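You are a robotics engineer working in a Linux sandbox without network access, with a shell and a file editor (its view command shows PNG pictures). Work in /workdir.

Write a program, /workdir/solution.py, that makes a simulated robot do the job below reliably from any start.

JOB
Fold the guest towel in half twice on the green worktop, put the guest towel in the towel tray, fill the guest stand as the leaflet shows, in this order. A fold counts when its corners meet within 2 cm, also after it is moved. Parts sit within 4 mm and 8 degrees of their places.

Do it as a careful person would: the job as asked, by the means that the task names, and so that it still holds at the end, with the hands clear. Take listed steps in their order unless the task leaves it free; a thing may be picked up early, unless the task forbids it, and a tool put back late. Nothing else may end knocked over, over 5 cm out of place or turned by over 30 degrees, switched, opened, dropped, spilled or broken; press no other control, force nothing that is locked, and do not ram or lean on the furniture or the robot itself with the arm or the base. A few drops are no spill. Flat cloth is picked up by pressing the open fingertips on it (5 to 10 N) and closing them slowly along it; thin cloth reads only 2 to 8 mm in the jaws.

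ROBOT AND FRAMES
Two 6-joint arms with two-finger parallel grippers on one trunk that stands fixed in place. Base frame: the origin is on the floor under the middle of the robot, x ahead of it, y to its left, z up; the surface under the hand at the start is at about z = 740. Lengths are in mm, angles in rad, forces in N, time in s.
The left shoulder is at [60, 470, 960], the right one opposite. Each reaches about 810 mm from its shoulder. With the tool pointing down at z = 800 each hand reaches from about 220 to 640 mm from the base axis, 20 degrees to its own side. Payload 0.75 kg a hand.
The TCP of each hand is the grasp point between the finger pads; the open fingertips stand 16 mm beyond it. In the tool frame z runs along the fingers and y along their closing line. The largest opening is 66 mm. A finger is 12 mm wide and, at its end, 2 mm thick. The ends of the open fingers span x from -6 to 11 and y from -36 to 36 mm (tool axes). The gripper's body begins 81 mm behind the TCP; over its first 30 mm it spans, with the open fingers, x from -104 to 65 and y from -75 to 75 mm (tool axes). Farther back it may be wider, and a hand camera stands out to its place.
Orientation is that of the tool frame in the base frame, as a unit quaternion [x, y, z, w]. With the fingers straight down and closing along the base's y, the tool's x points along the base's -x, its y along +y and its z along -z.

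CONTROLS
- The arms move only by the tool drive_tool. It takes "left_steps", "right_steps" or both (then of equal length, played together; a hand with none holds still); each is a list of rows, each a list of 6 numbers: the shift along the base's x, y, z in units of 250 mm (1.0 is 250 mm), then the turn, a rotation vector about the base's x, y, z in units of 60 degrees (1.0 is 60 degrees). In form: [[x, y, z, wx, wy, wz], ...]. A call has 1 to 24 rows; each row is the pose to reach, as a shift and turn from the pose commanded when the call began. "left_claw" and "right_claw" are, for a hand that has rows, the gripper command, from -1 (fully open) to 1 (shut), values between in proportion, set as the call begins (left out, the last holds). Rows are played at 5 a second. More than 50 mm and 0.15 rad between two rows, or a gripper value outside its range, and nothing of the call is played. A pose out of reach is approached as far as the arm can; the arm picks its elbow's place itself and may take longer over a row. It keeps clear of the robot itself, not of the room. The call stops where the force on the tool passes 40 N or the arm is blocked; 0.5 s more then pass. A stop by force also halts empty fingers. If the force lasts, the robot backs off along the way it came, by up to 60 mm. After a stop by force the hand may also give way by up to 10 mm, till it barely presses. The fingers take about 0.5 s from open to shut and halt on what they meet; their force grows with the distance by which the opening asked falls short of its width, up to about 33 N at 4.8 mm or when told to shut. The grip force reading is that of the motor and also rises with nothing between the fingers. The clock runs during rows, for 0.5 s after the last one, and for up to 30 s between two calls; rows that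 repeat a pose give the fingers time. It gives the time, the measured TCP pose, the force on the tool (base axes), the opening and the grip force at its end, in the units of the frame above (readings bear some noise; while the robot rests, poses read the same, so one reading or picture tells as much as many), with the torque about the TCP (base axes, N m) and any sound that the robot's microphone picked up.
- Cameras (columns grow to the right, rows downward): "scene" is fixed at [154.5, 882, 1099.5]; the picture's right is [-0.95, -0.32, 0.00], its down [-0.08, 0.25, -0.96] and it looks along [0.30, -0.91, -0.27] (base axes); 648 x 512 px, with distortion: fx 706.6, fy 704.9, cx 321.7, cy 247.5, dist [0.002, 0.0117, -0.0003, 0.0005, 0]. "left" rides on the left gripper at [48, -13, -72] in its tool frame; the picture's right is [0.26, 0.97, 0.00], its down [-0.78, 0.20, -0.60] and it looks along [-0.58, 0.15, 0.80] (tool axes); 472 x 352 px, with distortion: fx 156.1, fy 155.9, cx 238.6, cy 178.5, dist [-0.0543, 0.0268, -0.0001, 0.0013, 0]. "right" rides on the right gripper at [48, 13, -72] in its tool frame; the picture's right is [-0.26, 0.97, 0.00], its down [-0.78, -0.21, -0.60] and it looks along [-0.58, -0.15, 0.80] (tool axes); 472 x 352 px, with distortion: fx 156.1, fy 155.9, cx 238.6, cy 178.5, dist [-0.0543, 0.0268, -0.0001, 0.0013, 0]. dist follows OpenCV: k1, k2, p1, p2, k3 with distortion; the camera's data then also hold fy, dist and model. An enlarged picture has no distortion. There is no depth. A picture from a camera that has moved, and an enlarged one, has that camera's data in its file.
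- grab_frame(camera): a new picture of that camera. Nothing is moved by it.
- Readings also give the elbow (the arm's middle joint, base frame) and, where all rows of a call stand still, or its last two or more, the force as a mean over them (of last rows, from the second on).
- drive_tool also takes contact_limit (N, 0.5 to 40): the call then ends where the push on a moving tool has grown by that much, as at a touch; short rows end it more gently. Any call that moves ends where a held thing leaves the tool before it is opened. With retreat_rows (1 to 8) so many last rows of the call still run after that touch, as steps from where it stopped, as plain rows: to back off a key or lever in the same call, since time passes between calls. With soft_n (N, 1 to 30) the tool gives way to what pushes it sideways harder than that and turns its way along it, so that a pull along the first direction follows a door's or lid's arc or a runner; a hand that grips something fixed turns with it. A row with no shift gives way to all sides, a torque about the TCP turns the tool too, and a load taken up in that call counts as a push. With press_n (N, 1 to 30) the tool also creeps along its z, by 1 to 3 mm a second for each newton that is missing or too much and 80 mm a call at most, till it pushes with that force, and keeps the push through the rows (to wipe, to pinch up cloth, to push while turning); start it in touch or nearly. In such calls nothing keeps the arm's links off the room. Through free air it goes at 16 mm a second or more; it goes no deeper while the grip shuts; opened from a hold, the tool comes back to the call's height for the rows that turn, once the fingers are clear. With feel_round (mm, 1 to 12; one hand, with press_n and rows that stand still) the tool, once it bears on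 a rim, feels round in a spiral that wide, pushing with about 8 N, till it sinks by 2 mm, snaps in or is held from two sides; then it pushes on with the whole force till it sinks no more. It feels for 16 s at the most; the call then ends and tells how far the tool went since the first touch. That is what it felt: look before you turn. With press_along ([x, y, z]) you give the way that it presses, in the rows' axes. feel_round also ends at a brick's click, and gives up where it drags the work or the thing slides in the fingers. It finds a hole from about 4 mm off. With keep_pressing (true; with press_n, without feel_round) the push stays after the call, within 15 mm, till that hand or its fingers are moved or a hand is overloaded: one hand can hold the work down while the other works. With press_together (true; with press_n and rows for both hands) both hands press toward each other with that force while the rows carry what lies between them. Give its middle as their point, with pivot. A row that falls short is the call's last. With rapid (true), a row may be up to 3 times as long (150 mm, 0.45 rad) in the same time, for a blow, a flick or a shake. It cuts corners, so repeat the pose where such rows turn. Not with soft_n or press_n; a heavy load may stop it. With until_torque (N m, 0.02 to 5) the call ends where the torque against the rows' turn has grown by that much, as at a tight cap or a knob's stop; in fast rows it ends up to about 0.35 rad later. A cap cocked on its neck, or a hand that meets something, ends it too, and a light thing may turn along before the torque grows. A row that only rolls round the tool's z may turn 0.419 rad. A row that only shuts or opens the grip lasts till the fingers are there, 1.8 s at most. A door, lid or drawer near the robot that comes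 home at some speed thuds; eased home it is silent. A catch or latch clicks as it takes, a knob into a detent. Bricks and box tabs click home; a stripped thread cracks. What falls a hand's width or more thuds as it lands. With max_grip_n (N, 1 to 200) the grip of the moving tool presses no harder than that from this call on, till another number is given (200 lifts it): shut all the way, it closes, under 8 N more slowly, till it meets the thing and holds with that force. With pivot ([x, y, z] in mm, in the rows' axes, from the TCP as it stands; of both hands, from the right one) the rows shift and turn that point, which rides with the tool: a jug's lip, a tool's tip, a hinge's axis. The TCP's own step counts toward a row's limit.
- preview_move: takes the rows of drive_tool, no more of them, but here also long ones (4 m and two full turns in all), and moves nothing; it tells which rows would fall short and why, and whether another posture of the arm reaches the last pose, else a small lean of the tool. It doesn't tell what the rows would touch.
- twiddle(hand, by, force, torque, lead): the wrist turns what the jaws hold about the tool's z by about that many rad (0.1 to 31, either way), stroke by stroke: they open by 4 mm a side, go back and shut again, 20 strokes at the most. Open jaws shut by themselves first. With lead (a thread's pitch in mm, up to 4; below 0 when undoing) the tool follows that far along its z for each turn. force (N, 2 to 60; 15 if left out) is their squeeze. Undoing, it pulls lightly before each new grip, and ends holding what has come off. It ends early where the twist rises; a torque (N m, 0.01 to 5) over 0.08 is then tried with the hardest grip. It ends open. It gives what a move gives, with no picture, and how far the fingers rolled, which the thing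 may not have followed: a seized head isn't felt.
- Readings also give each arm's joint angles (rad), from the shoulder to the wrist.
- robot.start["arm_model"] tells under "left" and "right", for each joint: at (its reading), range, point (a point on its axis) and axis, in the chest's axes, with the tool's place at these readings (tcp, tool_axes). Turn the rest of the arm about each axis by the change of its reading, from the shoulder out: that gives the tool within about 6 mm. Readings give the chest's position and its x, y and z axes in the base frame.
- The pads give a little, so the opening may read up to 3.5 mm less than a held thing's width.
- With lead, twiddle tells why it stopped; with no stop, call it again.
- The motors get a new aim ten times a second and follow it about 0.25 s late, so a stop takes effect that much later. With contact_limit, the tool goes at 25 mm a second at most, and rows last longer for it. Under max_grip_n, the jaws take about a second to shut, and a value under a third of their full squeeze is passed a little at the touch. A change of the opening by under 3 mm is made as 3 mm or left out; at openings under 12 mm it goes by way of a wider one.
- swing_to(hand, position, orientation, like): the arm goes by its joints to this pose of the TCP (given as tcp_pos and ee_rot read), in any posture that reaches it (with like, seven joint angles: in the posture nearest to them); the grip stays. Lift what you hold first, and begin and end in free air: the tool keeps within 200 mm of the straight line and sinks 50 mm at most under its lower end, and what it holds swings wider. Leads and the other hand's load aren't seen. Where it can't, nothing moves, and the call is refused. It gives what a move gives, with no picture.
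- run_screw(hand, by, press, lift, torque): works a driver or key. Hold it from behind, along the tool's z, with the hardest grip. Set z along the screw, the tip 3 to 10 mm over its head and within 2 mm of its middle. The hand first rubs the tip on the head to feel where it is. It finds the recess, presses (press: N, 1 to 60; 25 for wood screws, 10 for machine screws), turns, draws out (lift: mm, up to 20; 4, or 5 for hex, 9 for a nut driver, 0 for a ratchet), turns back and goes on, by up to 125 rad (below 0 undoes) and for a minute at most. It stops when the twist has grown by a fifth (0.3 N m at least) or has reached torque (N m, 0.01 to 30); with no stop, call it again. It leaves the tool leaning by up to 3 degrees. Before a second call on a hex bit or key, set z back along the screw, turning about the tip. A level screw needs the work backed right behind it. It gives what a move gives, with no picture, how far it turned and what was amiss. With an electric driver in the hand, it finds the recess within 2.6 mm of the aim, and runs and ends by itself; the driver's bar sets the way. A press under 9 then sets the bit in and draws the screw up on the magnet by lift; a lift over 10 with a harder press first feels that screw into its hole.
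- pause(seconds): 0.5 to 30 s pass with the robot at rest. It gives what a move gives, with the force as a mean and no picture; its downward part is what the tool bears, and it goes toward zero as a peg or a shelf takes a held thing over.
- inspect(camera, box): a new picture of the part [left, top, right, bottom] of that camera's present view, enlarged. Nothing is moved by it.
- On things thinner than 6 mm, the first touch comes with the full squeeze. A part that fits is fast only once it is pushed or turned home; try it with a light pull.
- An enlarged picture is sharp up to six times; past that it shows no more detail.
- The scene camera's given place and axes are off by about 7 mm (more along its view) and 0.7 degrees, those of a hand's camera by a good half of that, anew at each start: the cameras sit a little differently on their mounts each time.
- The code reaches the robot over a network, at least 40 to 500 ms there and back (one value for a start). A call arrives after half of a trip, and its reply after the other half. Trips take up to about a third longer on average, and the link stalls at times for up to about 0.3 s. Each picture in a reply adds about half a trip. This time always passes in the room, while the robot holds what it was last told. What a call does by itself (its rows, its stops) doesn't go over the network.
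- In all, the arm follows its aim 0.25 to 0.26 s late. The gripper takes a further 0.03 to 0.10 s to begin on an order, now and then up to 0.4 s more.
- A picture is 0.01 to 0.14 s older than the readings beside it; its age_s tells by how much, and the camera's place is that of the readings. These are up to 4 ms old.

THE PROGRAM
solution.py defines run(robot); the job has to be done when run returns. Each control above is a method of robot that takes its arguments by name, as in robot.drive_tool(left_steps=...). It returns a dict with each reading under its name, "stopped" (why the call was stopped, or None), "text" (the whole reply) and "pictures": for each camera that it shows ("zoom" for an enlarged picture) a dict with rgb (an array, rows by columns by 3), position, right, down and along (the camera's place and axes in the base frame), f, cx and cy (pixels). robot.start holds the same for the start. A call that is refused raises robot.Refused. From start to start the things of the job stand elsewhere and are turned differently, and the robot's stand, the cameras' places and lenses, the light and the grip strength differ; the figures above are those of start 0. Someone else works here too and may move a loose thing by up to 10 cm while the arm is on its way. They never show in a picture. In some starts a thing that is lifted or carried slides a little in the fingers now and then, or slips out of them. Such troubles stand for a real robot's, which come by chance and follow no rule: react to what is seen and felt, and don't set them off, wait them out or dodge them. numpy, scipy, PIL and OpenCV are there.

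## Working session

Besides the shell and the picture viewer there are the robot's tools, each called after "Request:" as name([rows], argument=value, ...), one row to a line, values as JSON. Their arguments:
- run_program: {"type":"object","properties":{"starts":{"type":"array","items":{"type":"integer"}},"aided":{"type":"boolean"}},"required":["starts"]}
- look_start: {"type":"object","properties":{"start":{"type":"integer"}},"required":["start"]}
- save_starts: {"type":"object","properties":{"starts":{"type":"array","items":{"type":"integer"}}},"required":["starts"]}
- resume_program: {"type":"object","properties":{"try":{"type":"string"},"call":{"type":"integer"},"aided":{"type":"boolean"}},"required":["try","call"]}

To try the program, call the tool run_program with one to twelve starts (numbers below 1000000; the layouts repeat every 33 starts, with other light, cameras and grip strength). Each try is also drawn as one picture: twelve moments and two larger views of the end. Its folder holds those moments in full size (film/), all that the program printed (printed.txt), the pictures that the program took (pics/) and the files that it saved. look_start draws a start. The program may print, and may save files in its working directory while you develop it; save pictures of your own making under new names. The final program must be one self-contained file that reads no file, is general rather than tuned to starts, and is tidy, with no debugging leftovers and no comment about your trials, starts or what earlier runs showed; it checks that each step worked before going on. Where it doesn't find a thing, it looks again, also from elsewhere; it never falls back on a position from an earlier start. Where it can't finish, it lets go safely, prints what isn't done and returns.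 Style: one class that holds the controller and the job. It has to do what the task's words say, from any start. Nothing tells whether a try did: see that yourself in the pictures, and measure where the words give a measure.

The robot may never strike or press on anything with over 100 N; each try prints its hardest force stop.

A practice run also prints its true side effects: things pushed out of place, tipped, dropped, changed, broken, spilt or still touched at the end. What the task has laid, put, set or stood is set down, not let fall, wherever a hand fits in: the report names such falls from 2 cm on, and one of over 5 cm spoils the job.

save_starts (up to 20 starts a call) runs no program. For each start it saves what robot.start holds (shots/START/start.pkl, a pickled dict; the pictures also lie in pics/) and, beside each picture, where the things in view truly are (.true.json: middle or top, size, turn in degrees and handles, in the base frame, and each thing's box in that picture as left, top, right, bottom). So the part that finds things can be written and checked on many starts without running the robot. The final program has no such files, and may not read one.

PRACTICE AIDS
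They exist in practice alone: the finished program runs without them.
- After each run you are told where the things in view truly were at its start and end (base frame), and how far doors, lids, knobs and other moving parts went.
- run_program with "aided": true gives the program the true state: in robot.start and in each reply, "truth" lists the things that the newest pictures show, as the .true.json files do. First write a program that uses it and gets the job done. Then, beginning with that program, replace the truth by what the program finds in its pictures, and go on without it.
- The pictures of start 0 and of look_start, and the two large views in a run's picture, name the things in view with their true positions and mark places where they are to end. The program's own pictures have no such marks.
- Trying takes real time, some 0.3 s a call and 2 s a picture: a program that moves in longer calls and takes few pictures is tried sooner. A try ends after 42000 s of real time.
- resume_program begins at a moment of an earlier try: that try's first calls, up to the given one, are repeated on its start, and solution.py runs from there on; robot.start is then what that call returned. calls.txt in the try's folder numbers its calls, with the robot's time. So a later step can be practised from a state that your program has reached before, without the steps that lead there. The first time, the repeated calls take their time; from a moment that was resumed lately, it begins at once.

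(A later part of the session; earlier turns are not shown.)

```bash
cd /workdir && cat src/30_survey.py src/40_cloth_vision.py; cat build.sh dev/build.sh 2>/dev/null; cat dev/h.py
```

```text
    # ------------------------------------------------------------------ looking round

    def look_from(self, poses, search=THINGS):
        self.follow({hand: [(np.array(pos, float), tool_axes(*angles))] for hand, (pos, *angles) in poses.items()},
                    pace=45, hold=2, grip=dict.fromkeys(poses, OPEN))
        return [self.study(self.picture(hand), search) for hand in poses]

    def calibrate_fingers(self):
        first = [self.develop(camera, picture) for camera, picture in self.robot.start["pictures"].items()]
        for attempt in range(3):
            sightings = {hand: [] for hand in HANDS}
            for opening in (OPEN, 16):
                if abs(self.width("left") - opening) > 3:
                    self.stay(HANDS, 2, grip=opening)
                for hand in HANDS:
                    x, y = next(view.centre for view in first if view.camera == hand)
                    sightings[hand].append((self.picture(hand, (x - 82, y - 68, x + 76, y + 50)), self.width(hand)))
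            if all([self.find_mount(hand, sightings[hand]) for hand in HANDS]):
                return
            self.follow({hand: [(self.pose(hand)[0] + [35, 0, 10], None)] for hand in HANDS}, hold=2)

    def survey(self):
        """Looks over the worktop from several sides, which also calibrates the arms."""
        self.calibrate_fingers()
        self.follow({hand: [(np.array([250, 420 * side, 1020.0]), tool_axes(0, 0.1))] for hand, side in SIDES.items()},
                    pace=45, hold=2, grip=dict.fromkeys(HANDS, OPEN))
        views = [self.study(self.picture(camera), THINGS) for camera in ("scene", *HANDS)]
        for left, right in SURVEY:
            views += self.look_from({"left": left, "right": right})
        return views

    # ------------------------------------------------------------------ seeing the towel

    def towel_outline(self, view, z=CLOTH):
        """The towel's outline at height z, anticlockwise in 2 mm steps, and where it is seen against something else."""
        mask = np.isin(view.labels, [LABEL[name] for name in ("orange", "red", "wood")])
        for thing in self.things.values():
            if thing.known and set(thing.colours) & {"red", "wood", "yellow"}:
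                pos, rot = self.place_of(thing)
                if (pos - view.pos) @ view.rot[2] > 60:
                    mask &= ~grow(paint(mask.shape, [project(view, pos + piece @ rot.T) for piece in thing.pieces]), 2)
        cells = np.indices(MAP_SHAPE).transpose(1, 2, 0)
        seen = (np.dstack([from_cells(cells), np.full(MAP_SHAPE, z)]) - view.pos) @ view.rot.T
        pixels = np.clip(seen[..., :2] / np.maximum(seen[..., 2:], 1e-3) * view.focal + view.centre, -9, 9000)
        labels = sample(view.labels, pixels, outside=LABEL["hidden"])
        cover = sample(cv2.GaussianBlur(mask.astype(np.float32), (0, 0), 0.7), pixels, True)
        patches, count = ndimage.label(cv2.morphologyEx((cover > 0.5).astype(np.uint8), cv2.MORPH_OPEN, np.ones((2, 2))))
        near = length(from_cells(cells) - view.pos[:2]) < 2.2 * (view.pos[2] - z)
        worth = ndimage.sum(near & (labels == LABEL["orange"]), patches, np.arange(count + 1)) * (np.arange(count + 1) > 0)
        if worth.max() * CELL ** 2 < 2500:
            return None
        patch = grow(patches == worth.argmax(), 2)
        fine = cv2.resize(cover * patch, None, fx=2, fy=2) > 0.5
        contours = cv2.findContours(fine.astype(np.uint8), cv2.RETR_EXTERNAL, cv2.CHAIN_APPROX_NONE)[0]
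        points = from_cells(max(contours, key=len)[:, 0, ::-1] / 2 - 0.25)
        points = ndimage.gaussian_filter1d(points, 1.0, axis=0, mode="wrap")
        points = np.vstack([points, points[0]])
        way = np.r_[0, np.cumsum(length(np.diff(points, axis=0)))]
        points = np.stack([np.interp(np.arange(0, way[-1], 2.0), way, column) for column in points.T], 1)
        hidden = grow(labels == LABEL["hidden"], 3.5)
        clear = sample(hidden.astype(np.uint8), to_cells(points)[None, :, ::-1], outside=1)[0] == 0
        return Bag(points=points, clear=clear, mask=(cover > 0.5) & patch, hidden=hidden,
                   shade=sample(view.tone[..., 2].astype(np.float32), pixels, True))

    @staticmethod
    def flat_corners(outline):
        """The outline's right-angled corners, best first. A low `flaw` means straight edges and even shade."""
        points, count = outline.points, len(outline.points)
        ahead, behind = (unit(np.roll(points, -k, 0) - points) for k in (14, -14))
        sharpness = (ahead * behind).sum(1) - 9 * (ahead[:, 0] * behind[:, 1] < ahead[:, 1] * behind[:, 0])
        corners = []
        for i in np.nonzero((sharpness == ndimage.maximum_filter1d(sharpness, 21, mode="wrap")) & (sharpness > -0.5))[0]:
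            lines, bends, runs = [], [], []
            for side in (1, -1):
                index = (i + side * np.arange(3, 60)) % count
                index = index[:np.argmin(np.r_[outline.clear[index], False])]
                if len(index) < 12:
                    break
                near = points[index[:20]]
                way = np.linalg.svd(near - near.mean(0))[2][0]
                way = way * np.sign(way @ (near[-1] - near[0]))
                off = np.abs((points[index] - near.mean(0)) @ [-way[1], way[0]])
                lines.append((near.mean(0), way)), bends.append(np.sqrt(np.mean(off[:20] ** 2)))
                runs.append(6 + 2 * np.argmin(np.r_[off < 2 + 0.1 * np.arange(len(off)), False]))
            if len(lines) < 2:
                continue
            (a, u), (b, v) = lines
            skew = abs(np.arcsin(np.clip(u @ v, -1, 1)))
            if skew > 0.6:
                continue
            tip = a + u * np.linalg.solve(np.c_[u, -v], b - a)[0]
            grid = np.stack(np.meshgrid(np.arange(5, 56, 2.0), np.arange(5, 56, 2.0)), -1).reshape(-1, 2)
            grid = grid[length(grid) < 62]
            cells = to_cells(tip + grid @ np.array([u, v]))[None, :, ::-1]
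            free = sample(outline.hidden.astype(np.uint8), cells)[0] == 0
            shade = sample(cv2.GaussianBlur(outline.shade, (0, 0), 1.0), cells, True)[0][free]
            uneven = np.std(shade) if free.mean() > 0.5 else 0.1
            flaw = skew / 0.12 + max(bends) / 0.8 + uneven / 0.025 + length(tip - points[i]) / 4
            corners.append(Bag(tip=at(tip, TABLE), edges=np.array([at(u, 0), at(v, 0)]), inward=unit(at(u + v, 0)),
                               runs=runs, flaw=flaw, parts=(skew, max(bends), uneven, length(tip - points[i]))))
        return sorted(corners, key=lambda corner: corner.flaw)
#!/bin/bash
# build.sh experiment.py [replay upto]
cd /workdir; cat src/[0-8]*.py > dev/job.py
( cat src/[0-8]*.py; echo; echo; cat dev/tl.py dev/$1; echo "
def run(robot):
    import sys; sys.path.insert(0,'/workdir/dev'); import h
    h.harness(robot,exp,${2:+'$2'}${2:+,}$3)" ) > solution.py
python3 -c "import ast;ast.parse(open('/workdir/solution.py').read())"
"""dev harness: logging proxy, replay and truth helpers"""
import pickle, time, glob, os, numpy as np, cv2, traceback
np.set_printoptions(suppress=True,precision=1,linewidth=220)
def strip(r):
    r=dict(r); r['pictures']={c:dict({k:v for k,v in p.items() if k!='rgb'},png=cv2.imencode('.png',p['rgb'])[1]) for c,p in r.get('pictures',{}).items()}
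    return r
def unstrip(r):
    r=dict(r); r['pictures']={c:(dict(p,rgb=cv2.imdecode(p['png'],1)) if 'png' in p else p) for c,p in r.get('pictures',{}).items()}
    return r
class EndOfLog(BaseException): pass
def rundir(n):
    a,_,b=str(n).partition('_')
    return glob.glob(f'/workdir/runs/{int(a):03d}_start{b or chr(42)}')[0]
class Proxy:
    def __init__(s,robot,replay=None,upto=None):
        s.live=robot; s.log=[]; s.old=[]; s.t0=time.time(); s.state=None
        s.Refused=robot.Refused if robot is not None else RuntimeError
        if replay:
            st,log=pickle.load(open(rundir(replay)+'/log.pkl','rb')); s.start=unstrip(st); s.old=log[:upto]
        else: s.start=robot.start
        s.last=s.state=s.start; s.truths={}; s.note(s.start)
    def note(s,r):
        for t in r.get('truth',[]): s.truths.setdefault(t['name'],{}).update(t)
    def __getattr__(s,name):
        def f(**k):
            n=len(s.log)
            if n<len(s.old):
                if s.old[n][0]!=name: print('REPLAY DIVERGED at',n+1,s.old[n][0],name); raise EndOfLog
                r=unstrip(s.old[n][2]); k=s.old[n][1]
            elif s.live is None: raise EndOfLog
            else: r=getattr(s.live,name)(**k)
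            if 'clock' in r: s.state=r
            s.last=r; s.note(r)
            s.log.append((name,k,strip(r),None,{a:b for a,b in s.state.items() if a not in('pictures','truth','text')}))
            if 'out of reach' in r.get('text',''): print('  SHORT',n+1,r['left_joint angles'][4:6],r['right_joint angles'][4:6],[t[:150] for t in r['text'].split('\n') if 'out of reach' in t])
            if r.get('stopped'): print('  STOP',n+1,r['stopped'][:150])
            return r
        return f
    def save(s): pickle.dump((strip(s.start),s.log),open('log.pkl','wb'))
    def tag(s): return '[%d t%.0f r%.0f]'%(len(s.log),s.state['clock'],time.time()-s.t0)
    def corners(s): return np.array(s.truths['guest towel']['own_corners'])
    def tw(s,tag=''):
        t=s.truths['guest towel']; print(s.tag(),tag,'towel',np.array(t['own_corners']).astype(int).tolist(),t['lies_open'],{k:v for k,v in t.items() if k not in('own_corners','lies_open','name','corners','centre','top_z','box')} or '')
        return s.corners()
    def szoom(s,P,r=250):
        p=s.start['pictures']['scene']; q=np.array([p['right'],p['down'],p['along']])@(np.array(P)-p['position']); u=q[:2]/q[2]*p['f']+[p['cx'],p['cy']]; w=r*p['f']/q[2]
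        b=np.clip([u[0]-w*1.26,u[1]-w,u[0]+w*1.26,u[1]+w],0,[648,512,648,512])
        return s.inspect(camera='scene',box=[int(v) for v in b])
def harness(robot,fn,replay=None,upto=None):
    import sys,io
    x=Proxy(robot,replay,upto); out=sys.stdout; sys.stdout=open('out.txt','w',buffering=1)
    try: fn(x)
    except Exception: traceback.print_exc(file=sys.stdout)
    finally:
        print(x.tag(),'end'); sys.stdout=out; x.save()

NAME={'stand':'guest stand','tray':'towel tray','soap':'wrapped guest soap','tumbler':'guest tumbler'}
def frame(j):
    """function mapping true positions into the program's frame"""
    A=[];B=[]
    for n,t in j.things.items():
        tt=j.robot.truths.get(NAME.get(n,n))
        if t.known and tt: A.append(j.estimate[t.slots[:2]]); B.append(tt.get('centre',tt.get('top'))[:2])
    A=np.array(A);B=np.array(B); k=np.linalg.norm(A-B-np.median(A-B,0),axis=1)<10; A=A[k];B=B[k]
    a=A-A.mean(0); b=B-B.mean(0); th=np.arctan2((b[:,0]*a[:,1]-b[:,1]*a[:,0]).sum(),(a*b).sum())
    R=cv2.Rodrigues(np.array([0,0,th]))[0]
    return lambda P:(np.array(P,float)-np.r_[B.mean(0),0])@R.T+np.r_[A.mean(0),0]
```

```bash
cd /workdir && cat dev/tl.py dev/t7.py dev/t13.py; cat dev/o.sh dev/u.py dev/rp.py
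```

```text
def st(j,h,tag=''):
    p,R=j.pose(h); print(j.robot.tag(),tag,h,p,'F',j.state[h+'_contact_force'],'w',j.width(h),j.state[h+'_gripper_force'])
def lean(j,h,p,yaw=None,mn=0):
    o=j.outward(h,p); yaw=o if yaw is None else yaw
    t=j.least_tilt(h,p,yaw,o)
    return tool_axes(yaw,max(mn,1.2 if t is None else t),o)
def C(j): return j.F(j.robot.corners())
def intool(j,h,r=90):
    return {k:((c-j.pose(h)[0])@j.pose(h)[1]).round(0).tolist() for k,c in enumerate(C(j)) if length(c-j.pose(h)[0])<r}
def pinch(j,h,p,yaw,opening=44,zoom=False,force=7,up=50):
    x=j.robot; p=at(p,TABLE)
    t=j.least_tilt(h,p+UP*40,yaw)
    if t is None: t=j.least_tilt(h,p+UP*40,yaw,yaw+np.pi); t=-t
    R=tool_axes(yaw,t)
    tcp=p-TIP*R[:,2]+UP*6*np.sin(abs(t))
    j.follow({h:[(tcp+UP*110,lean(j,h,tcp+UP*110,yaw,t)),(tcp+UP*35,R)]},grip={h:opening}); 
    j.move(h,tcp+UP*14,rot=R,hold=1); j.settle({h:(tcp+UP*14,R)},1.5); 
    rel=lambda:(j.pose(h)[0]-tcp)@turn(UP*yaw)
    j.move(h,tcp+UP*4,rot=R,hold=1,pace=5)
    opt=dict(press_n=force,press_along=[0,0,-1]); j.stay([h],7,**opt); a=rel()
    if zoom: x.inspect(camera=h,box=[120,60,356,236])
    j.stay([h],2,grip=0,**opt); b=rel()
    j.move(h,tcp+UP*up,rot=R,hold=1,pace=15); 
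    if zoom: x.inspect(camera=h,box=[120,60,356,236])
    print(x.tag(),h,'pinch tilt %.2f'%t,a,b,'w',j.width(h),intool(j,h))
    return j.width(h)>0.8
def first(j):
    x=j.robot
    for k in range(3):
        c=C(j); b=unit(at(unit(c[1]-c[2])+unit(c[3]-c[2])*2,0)); p=c[2]+b*27; o=j.outward('right',p)
        yaw=o+wrap(bearing(b)+np.pi/2-o,np.pi)
        if j.least_tilt('right',at(p,800),yaw,most=0.6) is None: yaw=o+np.clip(yaw-o,-.6,.6); p=p+b*5
        if pinch(j,'right',p,yaw): return yaw
def go(j,goals,mn=0,**k):
    """goals: hand -> list of (pos, yaw or None[, tilt])"""
    return j.follow({h:[(np.array(g[0],float),lean(j,h,np.array(g[0],float),g[1] if len(g)>1 else None,g[2] if len(g)>2 else mn)) for g in gs] for h,gs in goals.items()},**k)
def snap(j,tag,P=(380,-150,850),r=260,cams=()):
    x=j.robot; x.szoom(np.array(P),r)
    for c in cams: x.grab_frame(camera=c)
    print(x.tag(),tag,C(j).round(0).astype(int).tolist(),'L',j.pose('left')[0].round(0),j.width('left'),'R',j.pose('right')[0].round(0),j.width('right'))
def begin(x):
    import h as H
    j=Job(x); j.survey(); j.F=H.frame(j); return j
OTHER={'left':'right','right':'left'}
FACE={'left':-np.pi/2,'right':np.pi/2}
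def level(j,h,p,tilt=1.5): return (np.array(p,float),tool_axes(FACE[h],tilt))
def swap(j,h,Hp,tipz=960,depth=20):
    """h takes the lowest corner of what the other holds"""
    x=j.robot; g=OTHER[h]; o=FACE[h]; R=tool_axes(o,1.5); side=np.array([1.,0,0])
    j.follow({h:[level(j,h,at(Hp-heading(o)*200+side*20,tipz+60),0.7),level(j,h,at(Hp-heading(o)*200+side*20,tipz+30))]},hold=3,grip={h:66},pace=40); x.grab_frame(camera=h)
    c=C(j); tip=c[c[:,2].argmin()]; P=j.pose(g)[0]; print(x.tag(),'hang',(c-P).round(0).tolist(),'w',j.width(g),j.state[g+'_gripper_force'])
    j.move(g,P+UP*(tipz-tip[2]),hold=5); x.grab_frame(camera=h)
    c=C(j); tip=c[c[:,2].argmin()]
    j.move(h,tip-heading(o)*100-side*50+UP*30,rot=R,hold=2); x.grab_frame(camera=h)
    c=C(j); tip=c[c[:,2].argmin()]; goal=tip+UP*depth+heading(o)*8
    j.move(h,goal-heading(o)*60,rot=R,hold=1); j.settle({h:(goal-heading(o)*60,R)},2.5); x.grab_frame(camera=h)
    j.move(h,goal,rot=R,hold=1,pace=20); j.stay([h],1,grip=0); x.inspect(camera=h,box=[120,60,356,236])
    print(x.tag(),h,'took w',j.width(h),j.state[h+'_gripper_force'],intool(j,h))
    return j.width(h)>0.3
def hand_on(j,h,Hp):
    x=j.robot; g=OTHER[h]; o=FACE[h]; og=FACE[g]; zg=j.pose(g)[0][2]; zh=j.pose(h)[0][2]; m=(zg+zh)/2
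    j.follow({h:[level(j,h,at(Hp-heading(o)*60,m),1.4),level(j,h,at(Hp-heading(o)*30,1290),1.4)],g:[level(j,g,at(Hp-heading(og)*60,m),1.2),level(j,g,at(Hp-heading(og)*70,1130),1.0)]},hold=1)
    j.stay([g],1,grip=66)
    j.follow({h:[level(j,h,at(Hp,1350),1.5)],g:[level(j,g,at(Hp-heading(og)*200,1080),1.0)]},hold=3)
def see(j,h,tag=''):
    x=j.robot; v=j.study(j.picture(h)); o=j.towel_outline(v); c=C(j); cs=j.flat_corners(o) if o else []
    for k in cs:
        d=length(c[:,:2]-k.tip[:2]); k.who=int(d.argmin()) if d.min()<12 and c[d.argmin(),2]<750 else None; k.err=k.tip-c[d.argmin()]
    print(x.tag(),tag,'z',c[:,2].astype(int),[(k.who,round(k.flaw,1)) for k in cs if k.flaw<12 or k.who is not None])
    x.seen=x.__dict__.get('seen',[])+[dict(i=len(x.log),o=o,cs=cs,c=c,pos=v.pos,rot=v.rot)]
    import pickle; pickle.dump(x.seen,open('seen.pkl','wb')) if x.live is not None else 0
    return cs
def yaw_for(j,h,p,want,period=np.pi):
    o=j.outward(h,p); return o+wrap(want-o,period)
def lay(j,h,T,way,L=465,roll=0,end=120,extra=0):
    top=TABLE+L+25; o=j.outward(h,T)
    g=lambda p,t:(np.array(p,float),tool_axes(j.outward(h,p)+roll,t,j.outward(h,p)))
    def tl(p): return max(j.least_tilt(h,p,j.outward(h,p)) or 0,np.clip((p[2]-900)/300,0,1))
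    P=j.pose(h)[0]
    pts=[at((P+T)/2,max(P[2],(top+P[2])/2+60)),at(T,top)]
    j.follow({h:[g(p,tl(p)) for p in pts]},hold=3)
    pts=[at(T+way*10,top-45),at(T+way*(L-end+extra)*.5,TABLE+(L+end)/2-10),at(T+way*(L-end*.55+extra),TABLE+end)]
    j.follow({h:[g(p,tl(p)) for p in pts]},hold=1,pace=25)
def front(x):
    j=begin(x); Hp=np.array([380,-130,0.])
    go(j,{'left':[([300,250,1020],)]},pace=45)
    for k in range(3):
        mid=j.F(x.truths['guest towel']['centre']); c=C(j); p=c[2]+unit(at(mid-c[2],0))*(45+10*k)
        if pinch(j,'right',p,j.outward('right',p),56,up=90): break
    go(j,{'right':[(at(mid,1000),),(at(Hp,1200),),(at(Hp,1340),)]},hold=2)
    swap(j,'left',Hp,depth=27)
    A=j.pose('left')[0]; P=j.pose('right')[0]; D=length(A-P); print('dist',D)
    L=np.array([340,70,1030.]); u=heading(-np.pi/2); n=np.array([1.,0,0])
    Ls=[A+(L-A)*f for f in(.25,.5,.75,1)]; Rs=[l+(u*np.sin(a)+UP*np.cos(a))*(D+e) for l,a,e in zip(Ls,(.4,.8,1.2,1.57),(-12,-12,-5,8))]
    j.follow({'left':[level(j,'left',l,t) for l,t in zip(Ls,(1.3,1.1,.9,.7))],'right':[(r,lean(j,'right',r,None,.4)) for r in Rs]},hold=3)
    snap(j,'diag',(420,-170,920)); R=Rs[-1]; RR=j.pose('right')[1]
    path=[(-40,-45),(0,-100),(70,-165),(160,-200)]
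    j.follow({'left':[level(j,'left',L+n*a+UP*b,.6) for a,b in path],'right':[(R+n*a+UP*b,RR) for a,b in path]},hold=2,pace=20)
    snap(j,'crown',(420,-170,800))
    p=j.pose('right')[0]; j.move('right',p-u*25-UP*35,hold=1)
    j.stay(['right'],1,grip=66); p=j.pose('right')[0]
    j.move('right',p+[0,-30,70]); j.move('right',[340,-140,980],rot=tool_axes(0.1,0),hold=2)
    j.cs=see(j,'right','crown')
    return j
def exp(x):
    j=front(x); A=j.pose('left')[0]
    cs=[k for k in j.cs if k.who is not None and length(k.tip-A)<330]
    if not cs: return
    k=cs[0]; print(k.err,k.parts,k.runs)
    for n in range(3):
        if pinch(j,'right',k.tip+k.inward*38,bearing(k.inward),zoom=True): break
    L=np.array([330,0,1200.]); B=j.pose('right')[0]
    j.follow({'left':[level(j,'left',[430,40,960],.7),(L,lean(j,'left',L,-.8))],'right':[(np.array([340,-140,930.]),tool_axes(.3,0)),(L+[0,-235,0],lean(j,'right',L+[0,-235,0],.8))]},hold=4)
    snap(j,'edge',(330,-120,980),280,cams=['left','right'])
def front(x):
    j=begin(x); Hp=np.array([380,-130,0.])
    go(j,{'left':[([300,250,1020],)]},pace=45)
    for k in range(3):
        mid=j.F(x.truths['guest towel']['centre']); c=C(j); p=c[2]+unit(at(mid-c[2],0))*(45+10*k)
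        if pinch(j,'right',p,j.outward('right',p),56,up=90): break
    go(j,{'right':[(at(mid,1000),),(at(Hp,1200),),(at(Hp,1340),)]},hold=2)
    swap(j,'left',Hp,depth=27)
    A=j.pose('left')[0]; P=j.pose('right')[0]; D=length(A-P); print('dist',D)
    L=np.array([340,70,1030.]); u=heading(-np.pi/2); n=np.array([1.,0,0])
    Ls=[A+(L-A)*f for f in(.25,.5,.75,1)]; Rs=[l+(u*np.sin(a)+UP*np.cos(a))*(D+e) for l,a,e in zip(Ls,(.4,.8,1.2,1.57),(-12,-12,-5,8))]
    j.follow({'left':[level(j,'left',l,t) for l,t in zip(Ls,(1.3,1.1,.9,.7))],'right':[(r,lean(j,'right',r,None,.4)) for r in Rs]},hold=3)
    snap(j,'diag',(420,-170,920)); R=Rs[-1]; RR=j.pose('right')[1]
    path=[(-40,-45),(0,-100),(70,-165),(160,-200)]
    j.follow({'left':[level(j,'left',L+n*a+UP*b,.6) for a,b in path],'right':[(R+n*a+UP*b,RR) for a,b in path]},hold=2,pace=20)
    snap(j,'crown',(420,-170,800))
    p=j.pose('right')[0]; j.move('right',p-u*25-UP*35,hold=1)
    j.stay(['right'],1,grip=66); p=j.pose('right')[0]
    j.move('right',p+[0,-30,70]); j.move('right',[340,-140,980],rot=tool_axes(0.1,0),hold=2)
    j.cs=see(j,'right','crown')
    return j
def upto_edge(x):
    j=front(x); A=j.pose('left')[0]
    cs=[k for k in j.cs if k.who is not None and length(k.tip-A)<330]
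    if not cs: return
    k=cs[0]; print(k.err,k.parts,k.runs)
    for n in range(3):
        if pinch(j,'right',k.tip+k.inward*38,bearing(k.inward),zoom=True): break
    L=np.array([330,0,1200.]); B=j.pose('right')[0]
    j.follow({'left':[level(j,'left',[430,40,960],.7),(L,lean(j,'left',L,-.8))],'right':[(np.array([340,-140,930.]),tool_axes(.3,0)),(L+[0,-235,0],lean(j,'right',L+[0,-235,0],.8))]},hold=4)
    snap(j,'edge',(330,-120,980),280,cams=['left','right'])
    return j
def variant():
    import os
    f='/workdir/dev/var.txt'; v=open(f).read().split()
    if os.getcwd().startswith('/workdir/runs'): open(f,'w').write(' '.join(v[1:]+v[:1]))
    print('variant',v[0]); return eval('dict(%s)'%v[0])

def hem_pose(j,h,tip,th,roll=0.,tilt=.3,free=True):
    """fingers closing along heading th, fingertips' middle at tip"""
    n=heading(th); o=heading(j.outward(h,tip))
    for roll in np.arange(roll,-.4,-.05):
        for k in np.arange(0,1.2,.03):
            R=turn(np.cross(n,UP)*roll)@tool_axes(th-SIDES[h]*np.pi/2,tilt+(0 if free else min(k,.7-tilt)))
            if free: R=turn(np.cross(o,UP)*k)@R
            p=tip-TIP*R[:,2]
            if j.stretch(h,p+UP*(0 if free else 30),R)<ARM_REACH: break
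        else: print('unreachable',h,tip)
        if length((p-200*R[:,2])[:2])>205: break
    return p,R
def grip_hem(j,pts,th,opening=36,gap=5,roll=.1,force=7,tilt=.35):
    x=j.robot; n=heading(th); G={}
    for h,E in pts.items():
        p,R=hem_pose(j,h,at(E,TABLE)+n*(opening/2*np.cos(roll)-gap)+UP*opening/2*np.sin(roll),th,roll,tilt,False); G[h]=(p+UP*6*abs(R[2,0]),R)
    up=lambda d:{h:(p+UP*d,R) for h,(p,R) in G.items()}
    j.follow({h:[hem_pose(j,h,p+UP*100,th),(p+UP*35,R),(p+UP*18,R)] for h,(p,R) in G.items()},grip=dict.fromkeys(G,opening),hold=1); j.settle(up(18),1.5)
    rel=lambda:[((j.pose(h)[0]-G[h][0])@turn(UP*th)).round(1).tolist() for h in G]
    j.follow({h:[g] for h,g in up(6).items()},hold=1,pace=5)
    opt=dict(press_n=force,press_along=[0,0,-1]); j.stay(list(G),7,**opt); a=rel()
    for h in G: x.inspect(camera=h,box=[120,60,356,236])
    j.stay(list(G),2,grip=0,**opt); b=rel()
    j.follow({h:[(p+UP*40+n*8,R)] for h,(p,R) in G.items()},hold=1,pace=15)
    for h in G: x.inspect(camera=h,box=[120,60,356,236])
    print(x.tag(),'grip',a,b,[j.width(h) for h in G],[intool(j,h) for h in G])
def carry(j,stages,span,**k):
    """stages: (middle of the fingertips, heading, roll)"""
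    return j.follow({h:[hem_pose(j,h,m+heading(th+np.pi/2)*s*span/2,th,roll) for m,th,roll in stages] for h,s in SIDES.items()},**k)

def corner(j,h,guess,z=CLOTH,within=60):
    v=j.study(j.picture(h)); o=j.towel_outline(v,z); cs=[k for k in j.flat_corners(o) if length((k.tip-guess)[:2])<within] if o else []
    c=C(j)
    print('   ',h,[(k.tip[:2].round(0).tolist(),round(k.flaw,1),[int(r) for r in k.runs],(c[length(c-k.tip).argmin()]-k.tip).round(0).tolist()) for k in cs])
    return cs[0].tip if cs else guess
def zlay(j,B,th,Lf,W,inset,depth,tag,past=0):
    x=j.robot; n=heading(th); u=np.cross(UP,n); Lh=Lf-depth; half=Lf/2; span=W-2*inset; B=at(B,TABLE); P=lambda s,z,r=0:(B+n*s+UP*z,th,r)
    a,b=[j.pose(h)[0] for h in HANDS]; m=(a+b)/2; th0=bearing(a-b)-np.pi/2
    if m[2]<900: carry(j,[(at(m+heading(th0)*half*.5,TABLE+Lh*.55),th0,0),(at(m+heading(th0)*half*.5,TABLE+Lh+10),th0,0)],span,pace=30)
    carry(j,[P(-40,Lh+20)],span,hold=5,pace=25); snap(j,tag+'hang',B+UP*150,250,cams=['right'])
    carry(j,[P(45,Lh-18),P(half+45,Lh-half-12)],span,hold=1,pace=20)
    carry(j,[P(half*.8,half*.6,.1),P(depth+55,65,.3)],span,hold=2,pace=20); snap(j,tag+'back',B+n*80,200)
    low=np.array([corner(j,h,B+u*s*W/2) for h,s in SIDES.items()])
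    B=at(low.mean(0),TABLE); th=bearing(low[0]-low[1])-np.pi/2
    finish(j,B,th,span,depth-past,tag)
    return B,th
def finish(j,B,th,span,depth,tag,z=18,roll=.5):
    n=heading(th); P=lambda s,z,r=0:(B+n*s+UP*z,th,r)
    carry(j,[P(depth+25,z+20,roll),P(depth,z,roll)],span,hold=1,pace=12); snap(j,tag+'end',B+n*80,200,cams=HANDS)
    j.stay(HANDS,2,grip=44); snap(j,tag+'open',B+n*80,200,cams=HANDS)
    carry(j,[P(depth-15,z+12,roll),P(depth-25,z+50,roll),P(80,160,0)],span+10,hold=2,pace=20); snap(j,tag+'done',B+n*80,200)
def upto_grip2(x):
    j=upto_edge(x); Cc=np.array([425,-80,TABLE])
    B=np.array([300,-110,TABLE]); n=heading(0)
    both=lambda pts,**k: j.follow({h:[(p,lean(j,h,p,-.8*s)) for p in [B+[a,s*115,z+TIP] for a,z in pts]] for h,s in SIDES.items()},**k)
    both([(-15,395)],hold=4); both([(8,355),(200,170),(215,90),(200,35)],hold=1,pace=20); j.stay(HANDS,2,grip=44); both([(190,90),(40,210)],hold=1); snap(j,'dump',(400,-110,780),200,cams=HANDS)
    c=C(j); th=bearing(c[3]-c[2])-np.pi/2; u=heading(th+np.pi/2)
    grip_hem(j,{'left':c[3]-u*22,'right':c[2]+u*22},th)
    th=.6; B,th=zlay(j,Cc-heading(th)*100,th,400,280,22,24,'1')
    n=heading(th); u=np.cross(UP,n)
    near=corner(j,'left',B+u*140,CLOTH+3); far=corner(j,'left',B+u*140+n*200,CLOTH+3); corner(j,'right',B-u*140,CLOTH+3)
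    e=unit(far-near); th=bearing(e)-np.pi/2; print('length',length(far-near))
    carry(j,[(at((near+far)/2,860),th,0)],190,pace=30)
    grip_hem(j,{'left':far-e*22,'right':near+e*22},th,opening=40,roll=.15,tilt=.4)
    return j

def rlay(j,B,th,Lf,W,inset,depth,tag,z=18,land=24,roll=0):
    """bottom edge at the far side"""
    x=j.robot; n=heading(th); u=np.cross(UP,n); Lh=Lf-depth; half=Lf/2; span=W-2*inset; B=at(B,TABLE); P=lambda s,z,r=0:(B-n*s+UP*z,th,r)
    a,b=[j.pose(h)[0] for h in HANDS]; m=(a+b)/2; th0=bearing(a-b)-np.pi/2
    if m[2]<900: carry(j,[(at(m+heading(th0)*half*.5,TABLE+Lh*.55),th0,0),(at(m+heading(th0)*half*.5,TABLE+Lh+20),th0,0)],span,pace=30)
    carry(j,[P(-40,Lh+25)],span,hold=5,pace=25); snap(j,tag+'hang',B+UP*150,250)
    carry(j,[P(45,Lh-18),P(half+45,Lh-half-12)],span,hold=1,pace=20); snap(j,tag+'fwd',B-n*80,200)
    carry(j,[P(half*.8,half*.6),P(depth+40,55)],span,hold=2,pace=20); snap(j,tag+'back',B-n*80,200)
    low=np.array([corner(j,h,B+u*s*W/2) for h,s in SIDES.items()])
    B=at(low.mean(0),TABLE); th=bearing(low[0]-low[1])-np.pi/2; n=heading(th)
    carry(j,[P(land+20,z+15,roll),P(land,z,roll)],span,hold=1,pace=12); snap(j,tag+'end',B-n*80,200,cams=HANDS)
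    j.stay(HANDS,2,grip=44); snap(j,tag+'open',B-n*80,200,cams=HANDS)
    carry(j,[P(land-15,z+12,roll),P(land-25,z+50,roll),P(60,160,0)],span+10,hold=2,pace=20); snap(j,tag+'done',B-n*80,200)
    return B,th
def upto_pack(x):
    j=upto_grip2(x)
    B,th=rlay(j,np.array([460,-100,0]),-.1,280,200,22,24,'2',z=24)
    for h in HANDS: x.inspect(camera=h,box=[60,0,412,262])
    j.B,j.th=B,th
    return j
def exp(x):
    j=upto_pack(x); V=variant(); h='right'
    n=heading(j.th); u=np.cross(UP,n)
    far=corner(j,h,j.B-u*100,755); near=corner(j,h,j.B-u*100-n*140,755); n=unit(far-near); u=np.cross(UP,n)
    j.follow({'left':[(np.array([300,230,920.]),tool_axes(-1.2,.6))]},pace=45)
    T,Rt=j.place_of(j.things['tray']); ax=Rt[:,1]*np.sign(Rt[0,1]); print('tray',T,ax)
    if V['side']=='open': E=(far+near)/2; inw=u; Lf=200; to=ax; yaw=-np.pi/2
    else: E=near+u*100; inw=n; Lf=140; to=np.cross(UP,ax); yaw=np.pi/2 if V.get('y',1)>0 else -np.pi/2
    if V['side']=='open': to=V.get('to',1)*ax
    def pose(tip,th,roll): 
        R=turn(np.cross(heading(th),UP)*roll)@tool_axes(th+yaw); 
        for k in np.arange(0,1,.03):
            R2=turn(np.cross(heading(j.outward(h,tip)),UP)*k)@R
            if j.stretch(h,tip-TIP*R2[:,2],R2)<ARM_REACH: break
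        return tip-TIP*R2[:,2],R2
    th=bearing(inw); op=V.get('op',50); roll=V.get('roll',.25)
    p,R=pose(at(E,TABLE)+inw*(op/2*np.cos(roll)-6)+UP*op/2*np.sin(roll),th,roll)
    j.follow({h:[(p+UP*100,R),(p+UP*30,R)]},grip={h:op},hold=1); j.settle({h:(p+UP*30,R)},1.5); j.move(h,p+UP*8,rot=R,pace=8,hold=1)
    opt=dict(press_n=7,press_along=[0,0,-1]); j.stay([h],7,**opt); a=j.pose(h)[0]-p; x.grab_frame(camera=h)
    j.stay([h],2,grip=0,**opt); print('grip',a,j.pose(h)[0]-p,j.width(h)); x.grab_frame(camera=h)
    Lh=Lf-30; E=at(E,TABLE)
    j.follow({h:[pose(E+inw*30+UP*50,th,roll),pose(E+inw*Lf*.4+UP*Lh*.7,th,0),pose(E+inw*Lf*.6+UP*(Lh+55),th,0)]},hold=2,pace=20); snap(j,'lift',E+UP*80,200,cams=HANDS)
    th2=th+wrap(bearing(to)-th); B=T+to*Lf/2+UP*4
    j.follow({h:[pose(B+to*15+UP*(Lh+50),th2,0)]},hold=4,pace=25); snap(j,'over',T+UP*80,220)
    j.follow({h:[pose(B+to*15+UP*(Lh+8),th2,0),pose(B-to*50+UP*(Lh-22),th2,roll),pose(B-to*Lh*.8+UP*Lh*.35,th2,roll),pose(B-to*(Lf-25)+UP*22,th2,roll)]},hold=2,pace=15); snap(j,'down',T,200,cams=[h])
    j.stay([h],2,grip=op); snap(j,'open',T,200,cams=[h]); p,R=j.pose(h)
    j.follow({h:[(p-to*8+UP*25,R),(p-to*15+UP*60,R),pose(T+UP*200,th2,0)]},hold=2,pace=20); snap(j,'done',T,200,cams=[h])
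#!/bin/bash
for f in /workdir/runs/$(printf %03d $1)_start${2:-*}/out.txt; do echo "== $f" | sed 's/.*runs.//'; sed 's/np.float64//g;s/np.int64//g;s/\.0\([],]\)/\1/g;s/, /,/g' $f | cut -c1-${W:-170} | awk '/SHORT/{n++; if(n>3) next} {print}' | tail -n ${N:-60}; done
import pickle, numpy as np, cv2, glob, json, sys
from scipy.spatial.transform import Rotation as Rot
from m import montage
np.set_printoptions(suppress=True,precision=2,linewidth=200)
def rundir(n):
    a,_,b=str(n).partition('_')
    return glob.glob(f'/workdir/runs/{int(a):03d}_start{b or chr(42)}')[0]
from h import unstrip, rundir
np.set_printoptions(precision=2)
def loadlog(n):
    st,log=pickle.load(open(rundir(n)+'/log.pkl','rb')); return unstrip(st),[(l[0],l[1],unstrip(l[2]),l[3],l[4]) for l in log]
def pics(n):
    st,log=loadlog(n); out=[]
    for i,l in enumerate(log):
        for c,p in l[2].get('pictures',{}).items():
            out.append(dict(i=i+1,cam=l[1].get('camera',c),p=p,state=l[4],truth=l[2].get('truth')))
    return out
def truth0(s):
    T={}
    for c in ['scene','left','right']:
        for t in json.load(open(f'/workdir/shots/{s%33}/pics/000_{c}.true.json'))['things']:
            T.setdefault(t['name'],{}).update(t)
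    return T
def proj(p,P,R=None,c=None):
    if R is None: R=np.array([p['right'],p['down'],p['along']]); c=p['position']
    q=(np.atleast_2d(P)-c)@R.T; z=np.maximum(q[:,2],1); x=q[:,0]/z; y=q[:,1]/z
    if 'dist' in p:
        k1,k2,p1,p2,k3=p['dist']; r=np.minimum(x*x+y*y,6); f=1+k1*r+k2*r*r+k3*r**3
        x,y=x*f+2*p1*x*y+p2*(r+2*x*x),y*f+p1*(r+2*y*y)+2*p2*x*y
    return np.c_[p['f']*x+p['cx'],p.get('fy',p['f'])*y+p['cy']]
def circ(c,r,z,n=40):
    a=np.linspace(0,2*np.pi,n); return np.c_[c[0]+r*np.cos(a),c[1]+r*np.sin(a),np.full(n,z)]
def rect(c,sz,yaw,z,n=8):
    a=np.radians(yaw); M=np.array([[np.cos(a),np.sin(a)],[-np.sin(a),np.cos(a)]])
    k=np.array([[1,1],[1,-1],[-1,-1],[-1,1],[1,1]])*np.array(sz[:2])/2
    k=np.vstack([np.linspace(k[i],k[i+1],n) for i in range(4)])
    return np.c_[k@M+np.array(c[:2]),np.full(len(k),z)]
def wires(T):
    W=[]
    for n,t in T.items():
        if n in('guest towel','leaflet'): continue
        if n=='green worktop': W.append(rect(t['top'],t['size'],t['yaw'],740,40)); continue
        if n=='towel tray':
            W.append(rect(t.get('top',t.get('centre')),[210,270],t['yaw'],765)); continue
        if n in('guest stand','wrapped guest soap'): W.append(rect(t['centre'],t['size'],t['yaw'],t['foot_top_z'][1]))
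        else: W.append(circ(t['centre'],t['size'][0]/2,t['foot_top_z'][1]))
    return W
def draw(im,p,W,col=(255,0,255),R=None,c=None,s=1):
    for w in W: cv2.polylines(im,[np.round(np.clip((proj(p,w,R,c)+.5)*s-.5,-3000,3000)*8).astype(np.int32)],False,col,1,cv2.LINE_AA,3)
    return im
def show(ims,cols,h,labels=None,name='a'):
    cv2.imwrite(f'/workdir/view/{name}.png',montage([np.ascontiguousarray(i[...,::-1]) for i in ims],cols,h,labels))

def film(run,sel=None,cols=5,h=300,mark=True,name='a'):
    ims=[];lab=[]
    for r in ([run] if isinstance(run,(str,int)) else run):
      for k,q in enumerate(pics(r)):
        if sel is not None and not (sel(q) if callable(sel) else q['i'] in sel): continue
        im=q['p']['rgb'].copy(); t=[t for t in q['truth'] or [] if t['name']=='guest towel']
        if t and mark:
            for k,uv in enumerate(proj(q['p'],np.array(t[0]['own_corners']))):
                if np.abs(uv).max()<2000: cv2.circle(im,tuple(uv.astype(int)),3,(0,255,255),1); cv2.putText(im,str(k),tuple(uv.astype(int)+4),0,0.6,(0,255,255),2)
        ims.append(im); lab.append(f"{r}:{q['i']}")
    show(ims,cols,h,lab,name)
"""offline replay of solution.py's exp on a logged run"""
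import sys,importlib.util,numpy as np,cv2,io,contextlib
sys.path.insert(0,'/workdir/dev'); import h
def sol():
    sp=importlib.util.spec_from_file_location('sol','/workdir/solution.py'); S=importlib.util.module_from_spec(sp); sp.loader.exec_module(S); return S
def replay(run,upto=None,quiet=True,fn='exp'):
    S=sol(); x=h.Proxy(None,run,upto)
    with contextlib.redirect_stdout(io.StringIO() if quiet else sys.stdout):
        try: getattr(S,fn)(x)
        except h.EndOfLog: pass
    return x,S
def top(x,s,r=230,k=1.0,c=None):
    """rectified picture with corners"""
    from u import proj
    l=x.log[s['i']-1]; p=list(h.unstrip(l[2])['pictures'].values())[0]
    c=s['o'].points.mean(0) if c is None else c
    g=np.stack(np.meshgrid(c[1]+r-np.arange(int(2*r*k))/k,c[0]+r-np.arange(int(2*r*k))/k),-1)[...,::-1]
    P=np.dstack([g,np.full(g.shape[:2],744)]); uv=proj(p,P.reshape(-1,3),s['rot'],s['pos']).reshape(g.shape).astype(np.float32)
    im=cv2.remap(p['rgb'],uv,None,cv2.INTER_CUBIC); f=lambda P:tuple(int(v) for v in np.round([(c[1]+r-P[1])*k,(c[0]+r-P[0])*k]))
    for n,P in enumerate(s['c']): cv2.circle(im,f(P),3,(0,255,255),1); cv2.putText(im,str(n),f(P+[0,-4,0]),0,0.45,(0,255,255),1)
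    for q in s.get('cs',[]):
        if q.flaw<12:
            for e,n in zip(q.edges,q.runs): cv2.line(im,f(q.tip),f(q.tip+e*n),(0,0,255),1)
            cv2.putText(im,'%.1f'%q.flaw,f(q.tip-q.inward*22+[0,10,0]),0,0.45,(255,255,255),1)
    return im
if __name__=='__main__': replay(sys.argv[1],int(sys.argv[2]) if len(sys.argv)>2 else None,False)
```

```bash
cd /workdir/dev && cat lay.py && python3 lay.py 2>&1 | tail -5; ls -la ../view | head -20; cat ../shots/0/pics/000_scene.true.json | head -c 3500
```

```text
from u import *
import sys
def layout(s,k=0.33):
    T=truth0(s); W,Hh=int(1500*k),int(820*k); im=np.full((Hh,W,3),255,np.uint8)
    f=lambda P:np.round(np.c_[(700-np.atleast_2d(P)[:,1])*k,(900-np.atleast_2d(P)[:,0])*k]).astype(np.int32)
    t=T.get('green worktop')
    if t: cv2.fillPoly(im,[f(rect(t['top'],t['size'],t['yaw'],740))],(200,230,200))
    for sy in(470,-470):
        cv2.polylines(im,[f(circ([60,sy],575,0,80))],False,(150,150,150)); cv2.polylines(im,[f(circ([60,sy],690,0,80))],False,(200,200,200))
    for n,t in T.items():
        if n=='green worktop': continue
        if n=='guest towel':
            cv2.fillPoly(im,[f(np.array(t['corners']))],(255,150,60))
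            for i,c in enumerate(f(np.array(t['own_corners']))): cv2.putText(im,str(i),tuple(c),0,0.35,(0,0,0))
        elif n=='towel tray': cv2.fillPoly(im,[f(rect(t.get('top',t.get('centre')),[210,270],t['yaw'],765))],(170,170,170))
        elif n=='leaflet': cv2.polylines(im,[f(rect(t['centre'],t['size'],t['yaw'],765))],True,(0,0,0))
        elif n in('guest stand','wrapped guest soap'): cv2.fillPoly(im,[f(rect(t['centre'],t['size'],t['yaw'],0))],(150,110,50) if 'stand' in n else (90,160,0))
        else: cv2.fillPoly(im,[f(circ(t['centre'],t['size'][0]/2,0))],(200,0,0) if 'mini' in n else (0,0,200))
    return im
if __name__=='__main__':
    S=list(range(int(sys.argv[1]),int(sys.argv[2])))
    show([layout(s) for s in S],4,270,[str(s) for s in S])
Traceback (most recent call last):
  File "/workdir/dev/lay.py", line 21, in <module>
    S=list(range(int(sys.argv[1]),int(sys.argv[2])))
                     ~~~~~~~~^^^
IndexError: list index out of range
total 17260
drwxr-xr-x 2 agent agent    4096 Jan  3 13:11 .
drwxr-xr-x 9 agent agent    4096 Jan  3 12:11 ..
-rw-r--r-- 1 agent agent 1862732 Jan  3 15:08 a.png
-rw-r--r-- 1 agent agent  186176 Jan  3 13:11 b.png
-rw-r--r-- 1 agent agent 2634605 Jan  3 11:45 scene_0.png
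-rw-r--r-- 1 agent agent 2714883 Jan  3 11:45 scene_12.png
-rw-r--r-- 1 agent agent 3058615 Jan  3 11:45 scene_18.png
-rw-r--r-- 1 agent agent 2844183 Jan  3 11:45 scene_24.png
-rw-r--r-- 1 agent agent 1471302 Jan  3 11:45 scene_30.png
-rw-r--r-- 1 agent agent 2875821 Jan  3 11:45 scene_6.png
{"time_s": 0.0, "things": [{"name": "guest towel", "centre": [406.0, -287.0, 763.0], "corners": [[295.0, -329.0, 743.0], [534.0, -352.0, 743.0], [540.0, -322.0, 758.0], [363.0, -184.0, 745.0]], "top_z": 800.0, "own_corners": [[317.0, -277.0, 743.0], [398.0, -348.0, 743.0], [534.0, -352.0, 743.0], [334.0, -262.0, 794.0]], "lies_open": 0.23, "box": [325, 242, 461, 296]}, {"name": "green worktop", "top": [523.0, -185.0, 740.0], "size": [1320.0, 730.0], "yaw": -95.0}, {"name": "towel tray", "top": [449.0, -515.0, 744.0], "size": [202.0, 262.0], "yaw": -78.0}, {"name": "cotton pot", "centre": [439.0, 362.0, 761.0], "size": [42.0, 42.0, 42.0], "yaw": 60.0, "tilt": 0, "foot_top_z": [740.0, 782.0], "box": [180, 419, 228, 482]}, {"name": "guest tumbler", "centre": [310.0, 209.0, 776.0], "size": [51.0, 51.0, 72.0], "yaw": -147.0, "tilt": 0, "foot_top_z": [740.0, 812.0], "box": [358, 345, 406, 426]}, {"name": "wrapped guest soap", "centre": [461.0, 6.0, 754.0], "size": [32.0, 52.0, 28.0], "yaw": -21.0, "tilt": 0, "foot_top_z": [740.0, 768.0], "box": [289, 307, 328, 335]}, {"name": "blue miniature", "centre": [390.0, 217.0, 777.0], "size": [26.0, 26.0, 75.0], "yaw": 98.0, "tilt": 0, "foot_top_z": [740.0, 815.0], "box": [294, 341, 319, 413]}, {"name": "yellow miniature", "centre": [547.0, 297.0, 777.0], "size": [26.0, 26.0, 75.0], "yaw": 77.0, "tilt": 0, "foot_top_z": [740.0, 815.0], "box": [126, 349, 155, 424]}, {"name": "red miniature", "centre": [405.0, -116.0, 777.0], "size": [26.0, 26.0, 75.0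], "yaw": 121.0, "tilt": 0, "foot_top_z": [740.0, 815.0], "box": [361, 260, 379, 311]}, {"name": "purple miniature", "centre": [345.0, -40.0, 777.0], "size": [26.0, 26.0, 75.0], "yaw": -80.0, "tilt": 0, "foot_top_z": [740.0, 815.0], "box": [388, 278, 408, 333]}, {"name": "pot lid", "centre": [336.0, 31.0, 747.0], "size": [49.0, 49.0, 14.0], "yaw": -104.0, "tilt": 0, "foot_top_z": [740.0, 754.0], "box": [374, 334, 411, 355]}, {"name": "tumbler cover", "centre": [291.0, -111.0, 747.0], "size": [58.0, 58.0, 14.0], "yaw": -107.0, "tilt": 0, "foot_top_z": [740.0, 754.0], "box": [423, 303, 463, 325]}, {"name": "guest stand", "centre": [492.0, 164.0, 751.0], "size": [208.0, 126.0, 22.0], "yaw": -95.0, "tilt": 0, "foot_top_z": [740.0, 762.0], "box": [153, 322, 323, 424]}, {"name": "leaflet", "centre": [707.0, 96.0, 873.0], "size": [420.0, 193.0, 265.0], "yaw": -103.0, "tilt": 0, "foot_top_z": [740.0, 1005.0], "box": [-16, 126, 265, 411]}]}
```

```bash
cd /workdir/dev && python3 lay.py 0 16
```

```text
(no output)
```

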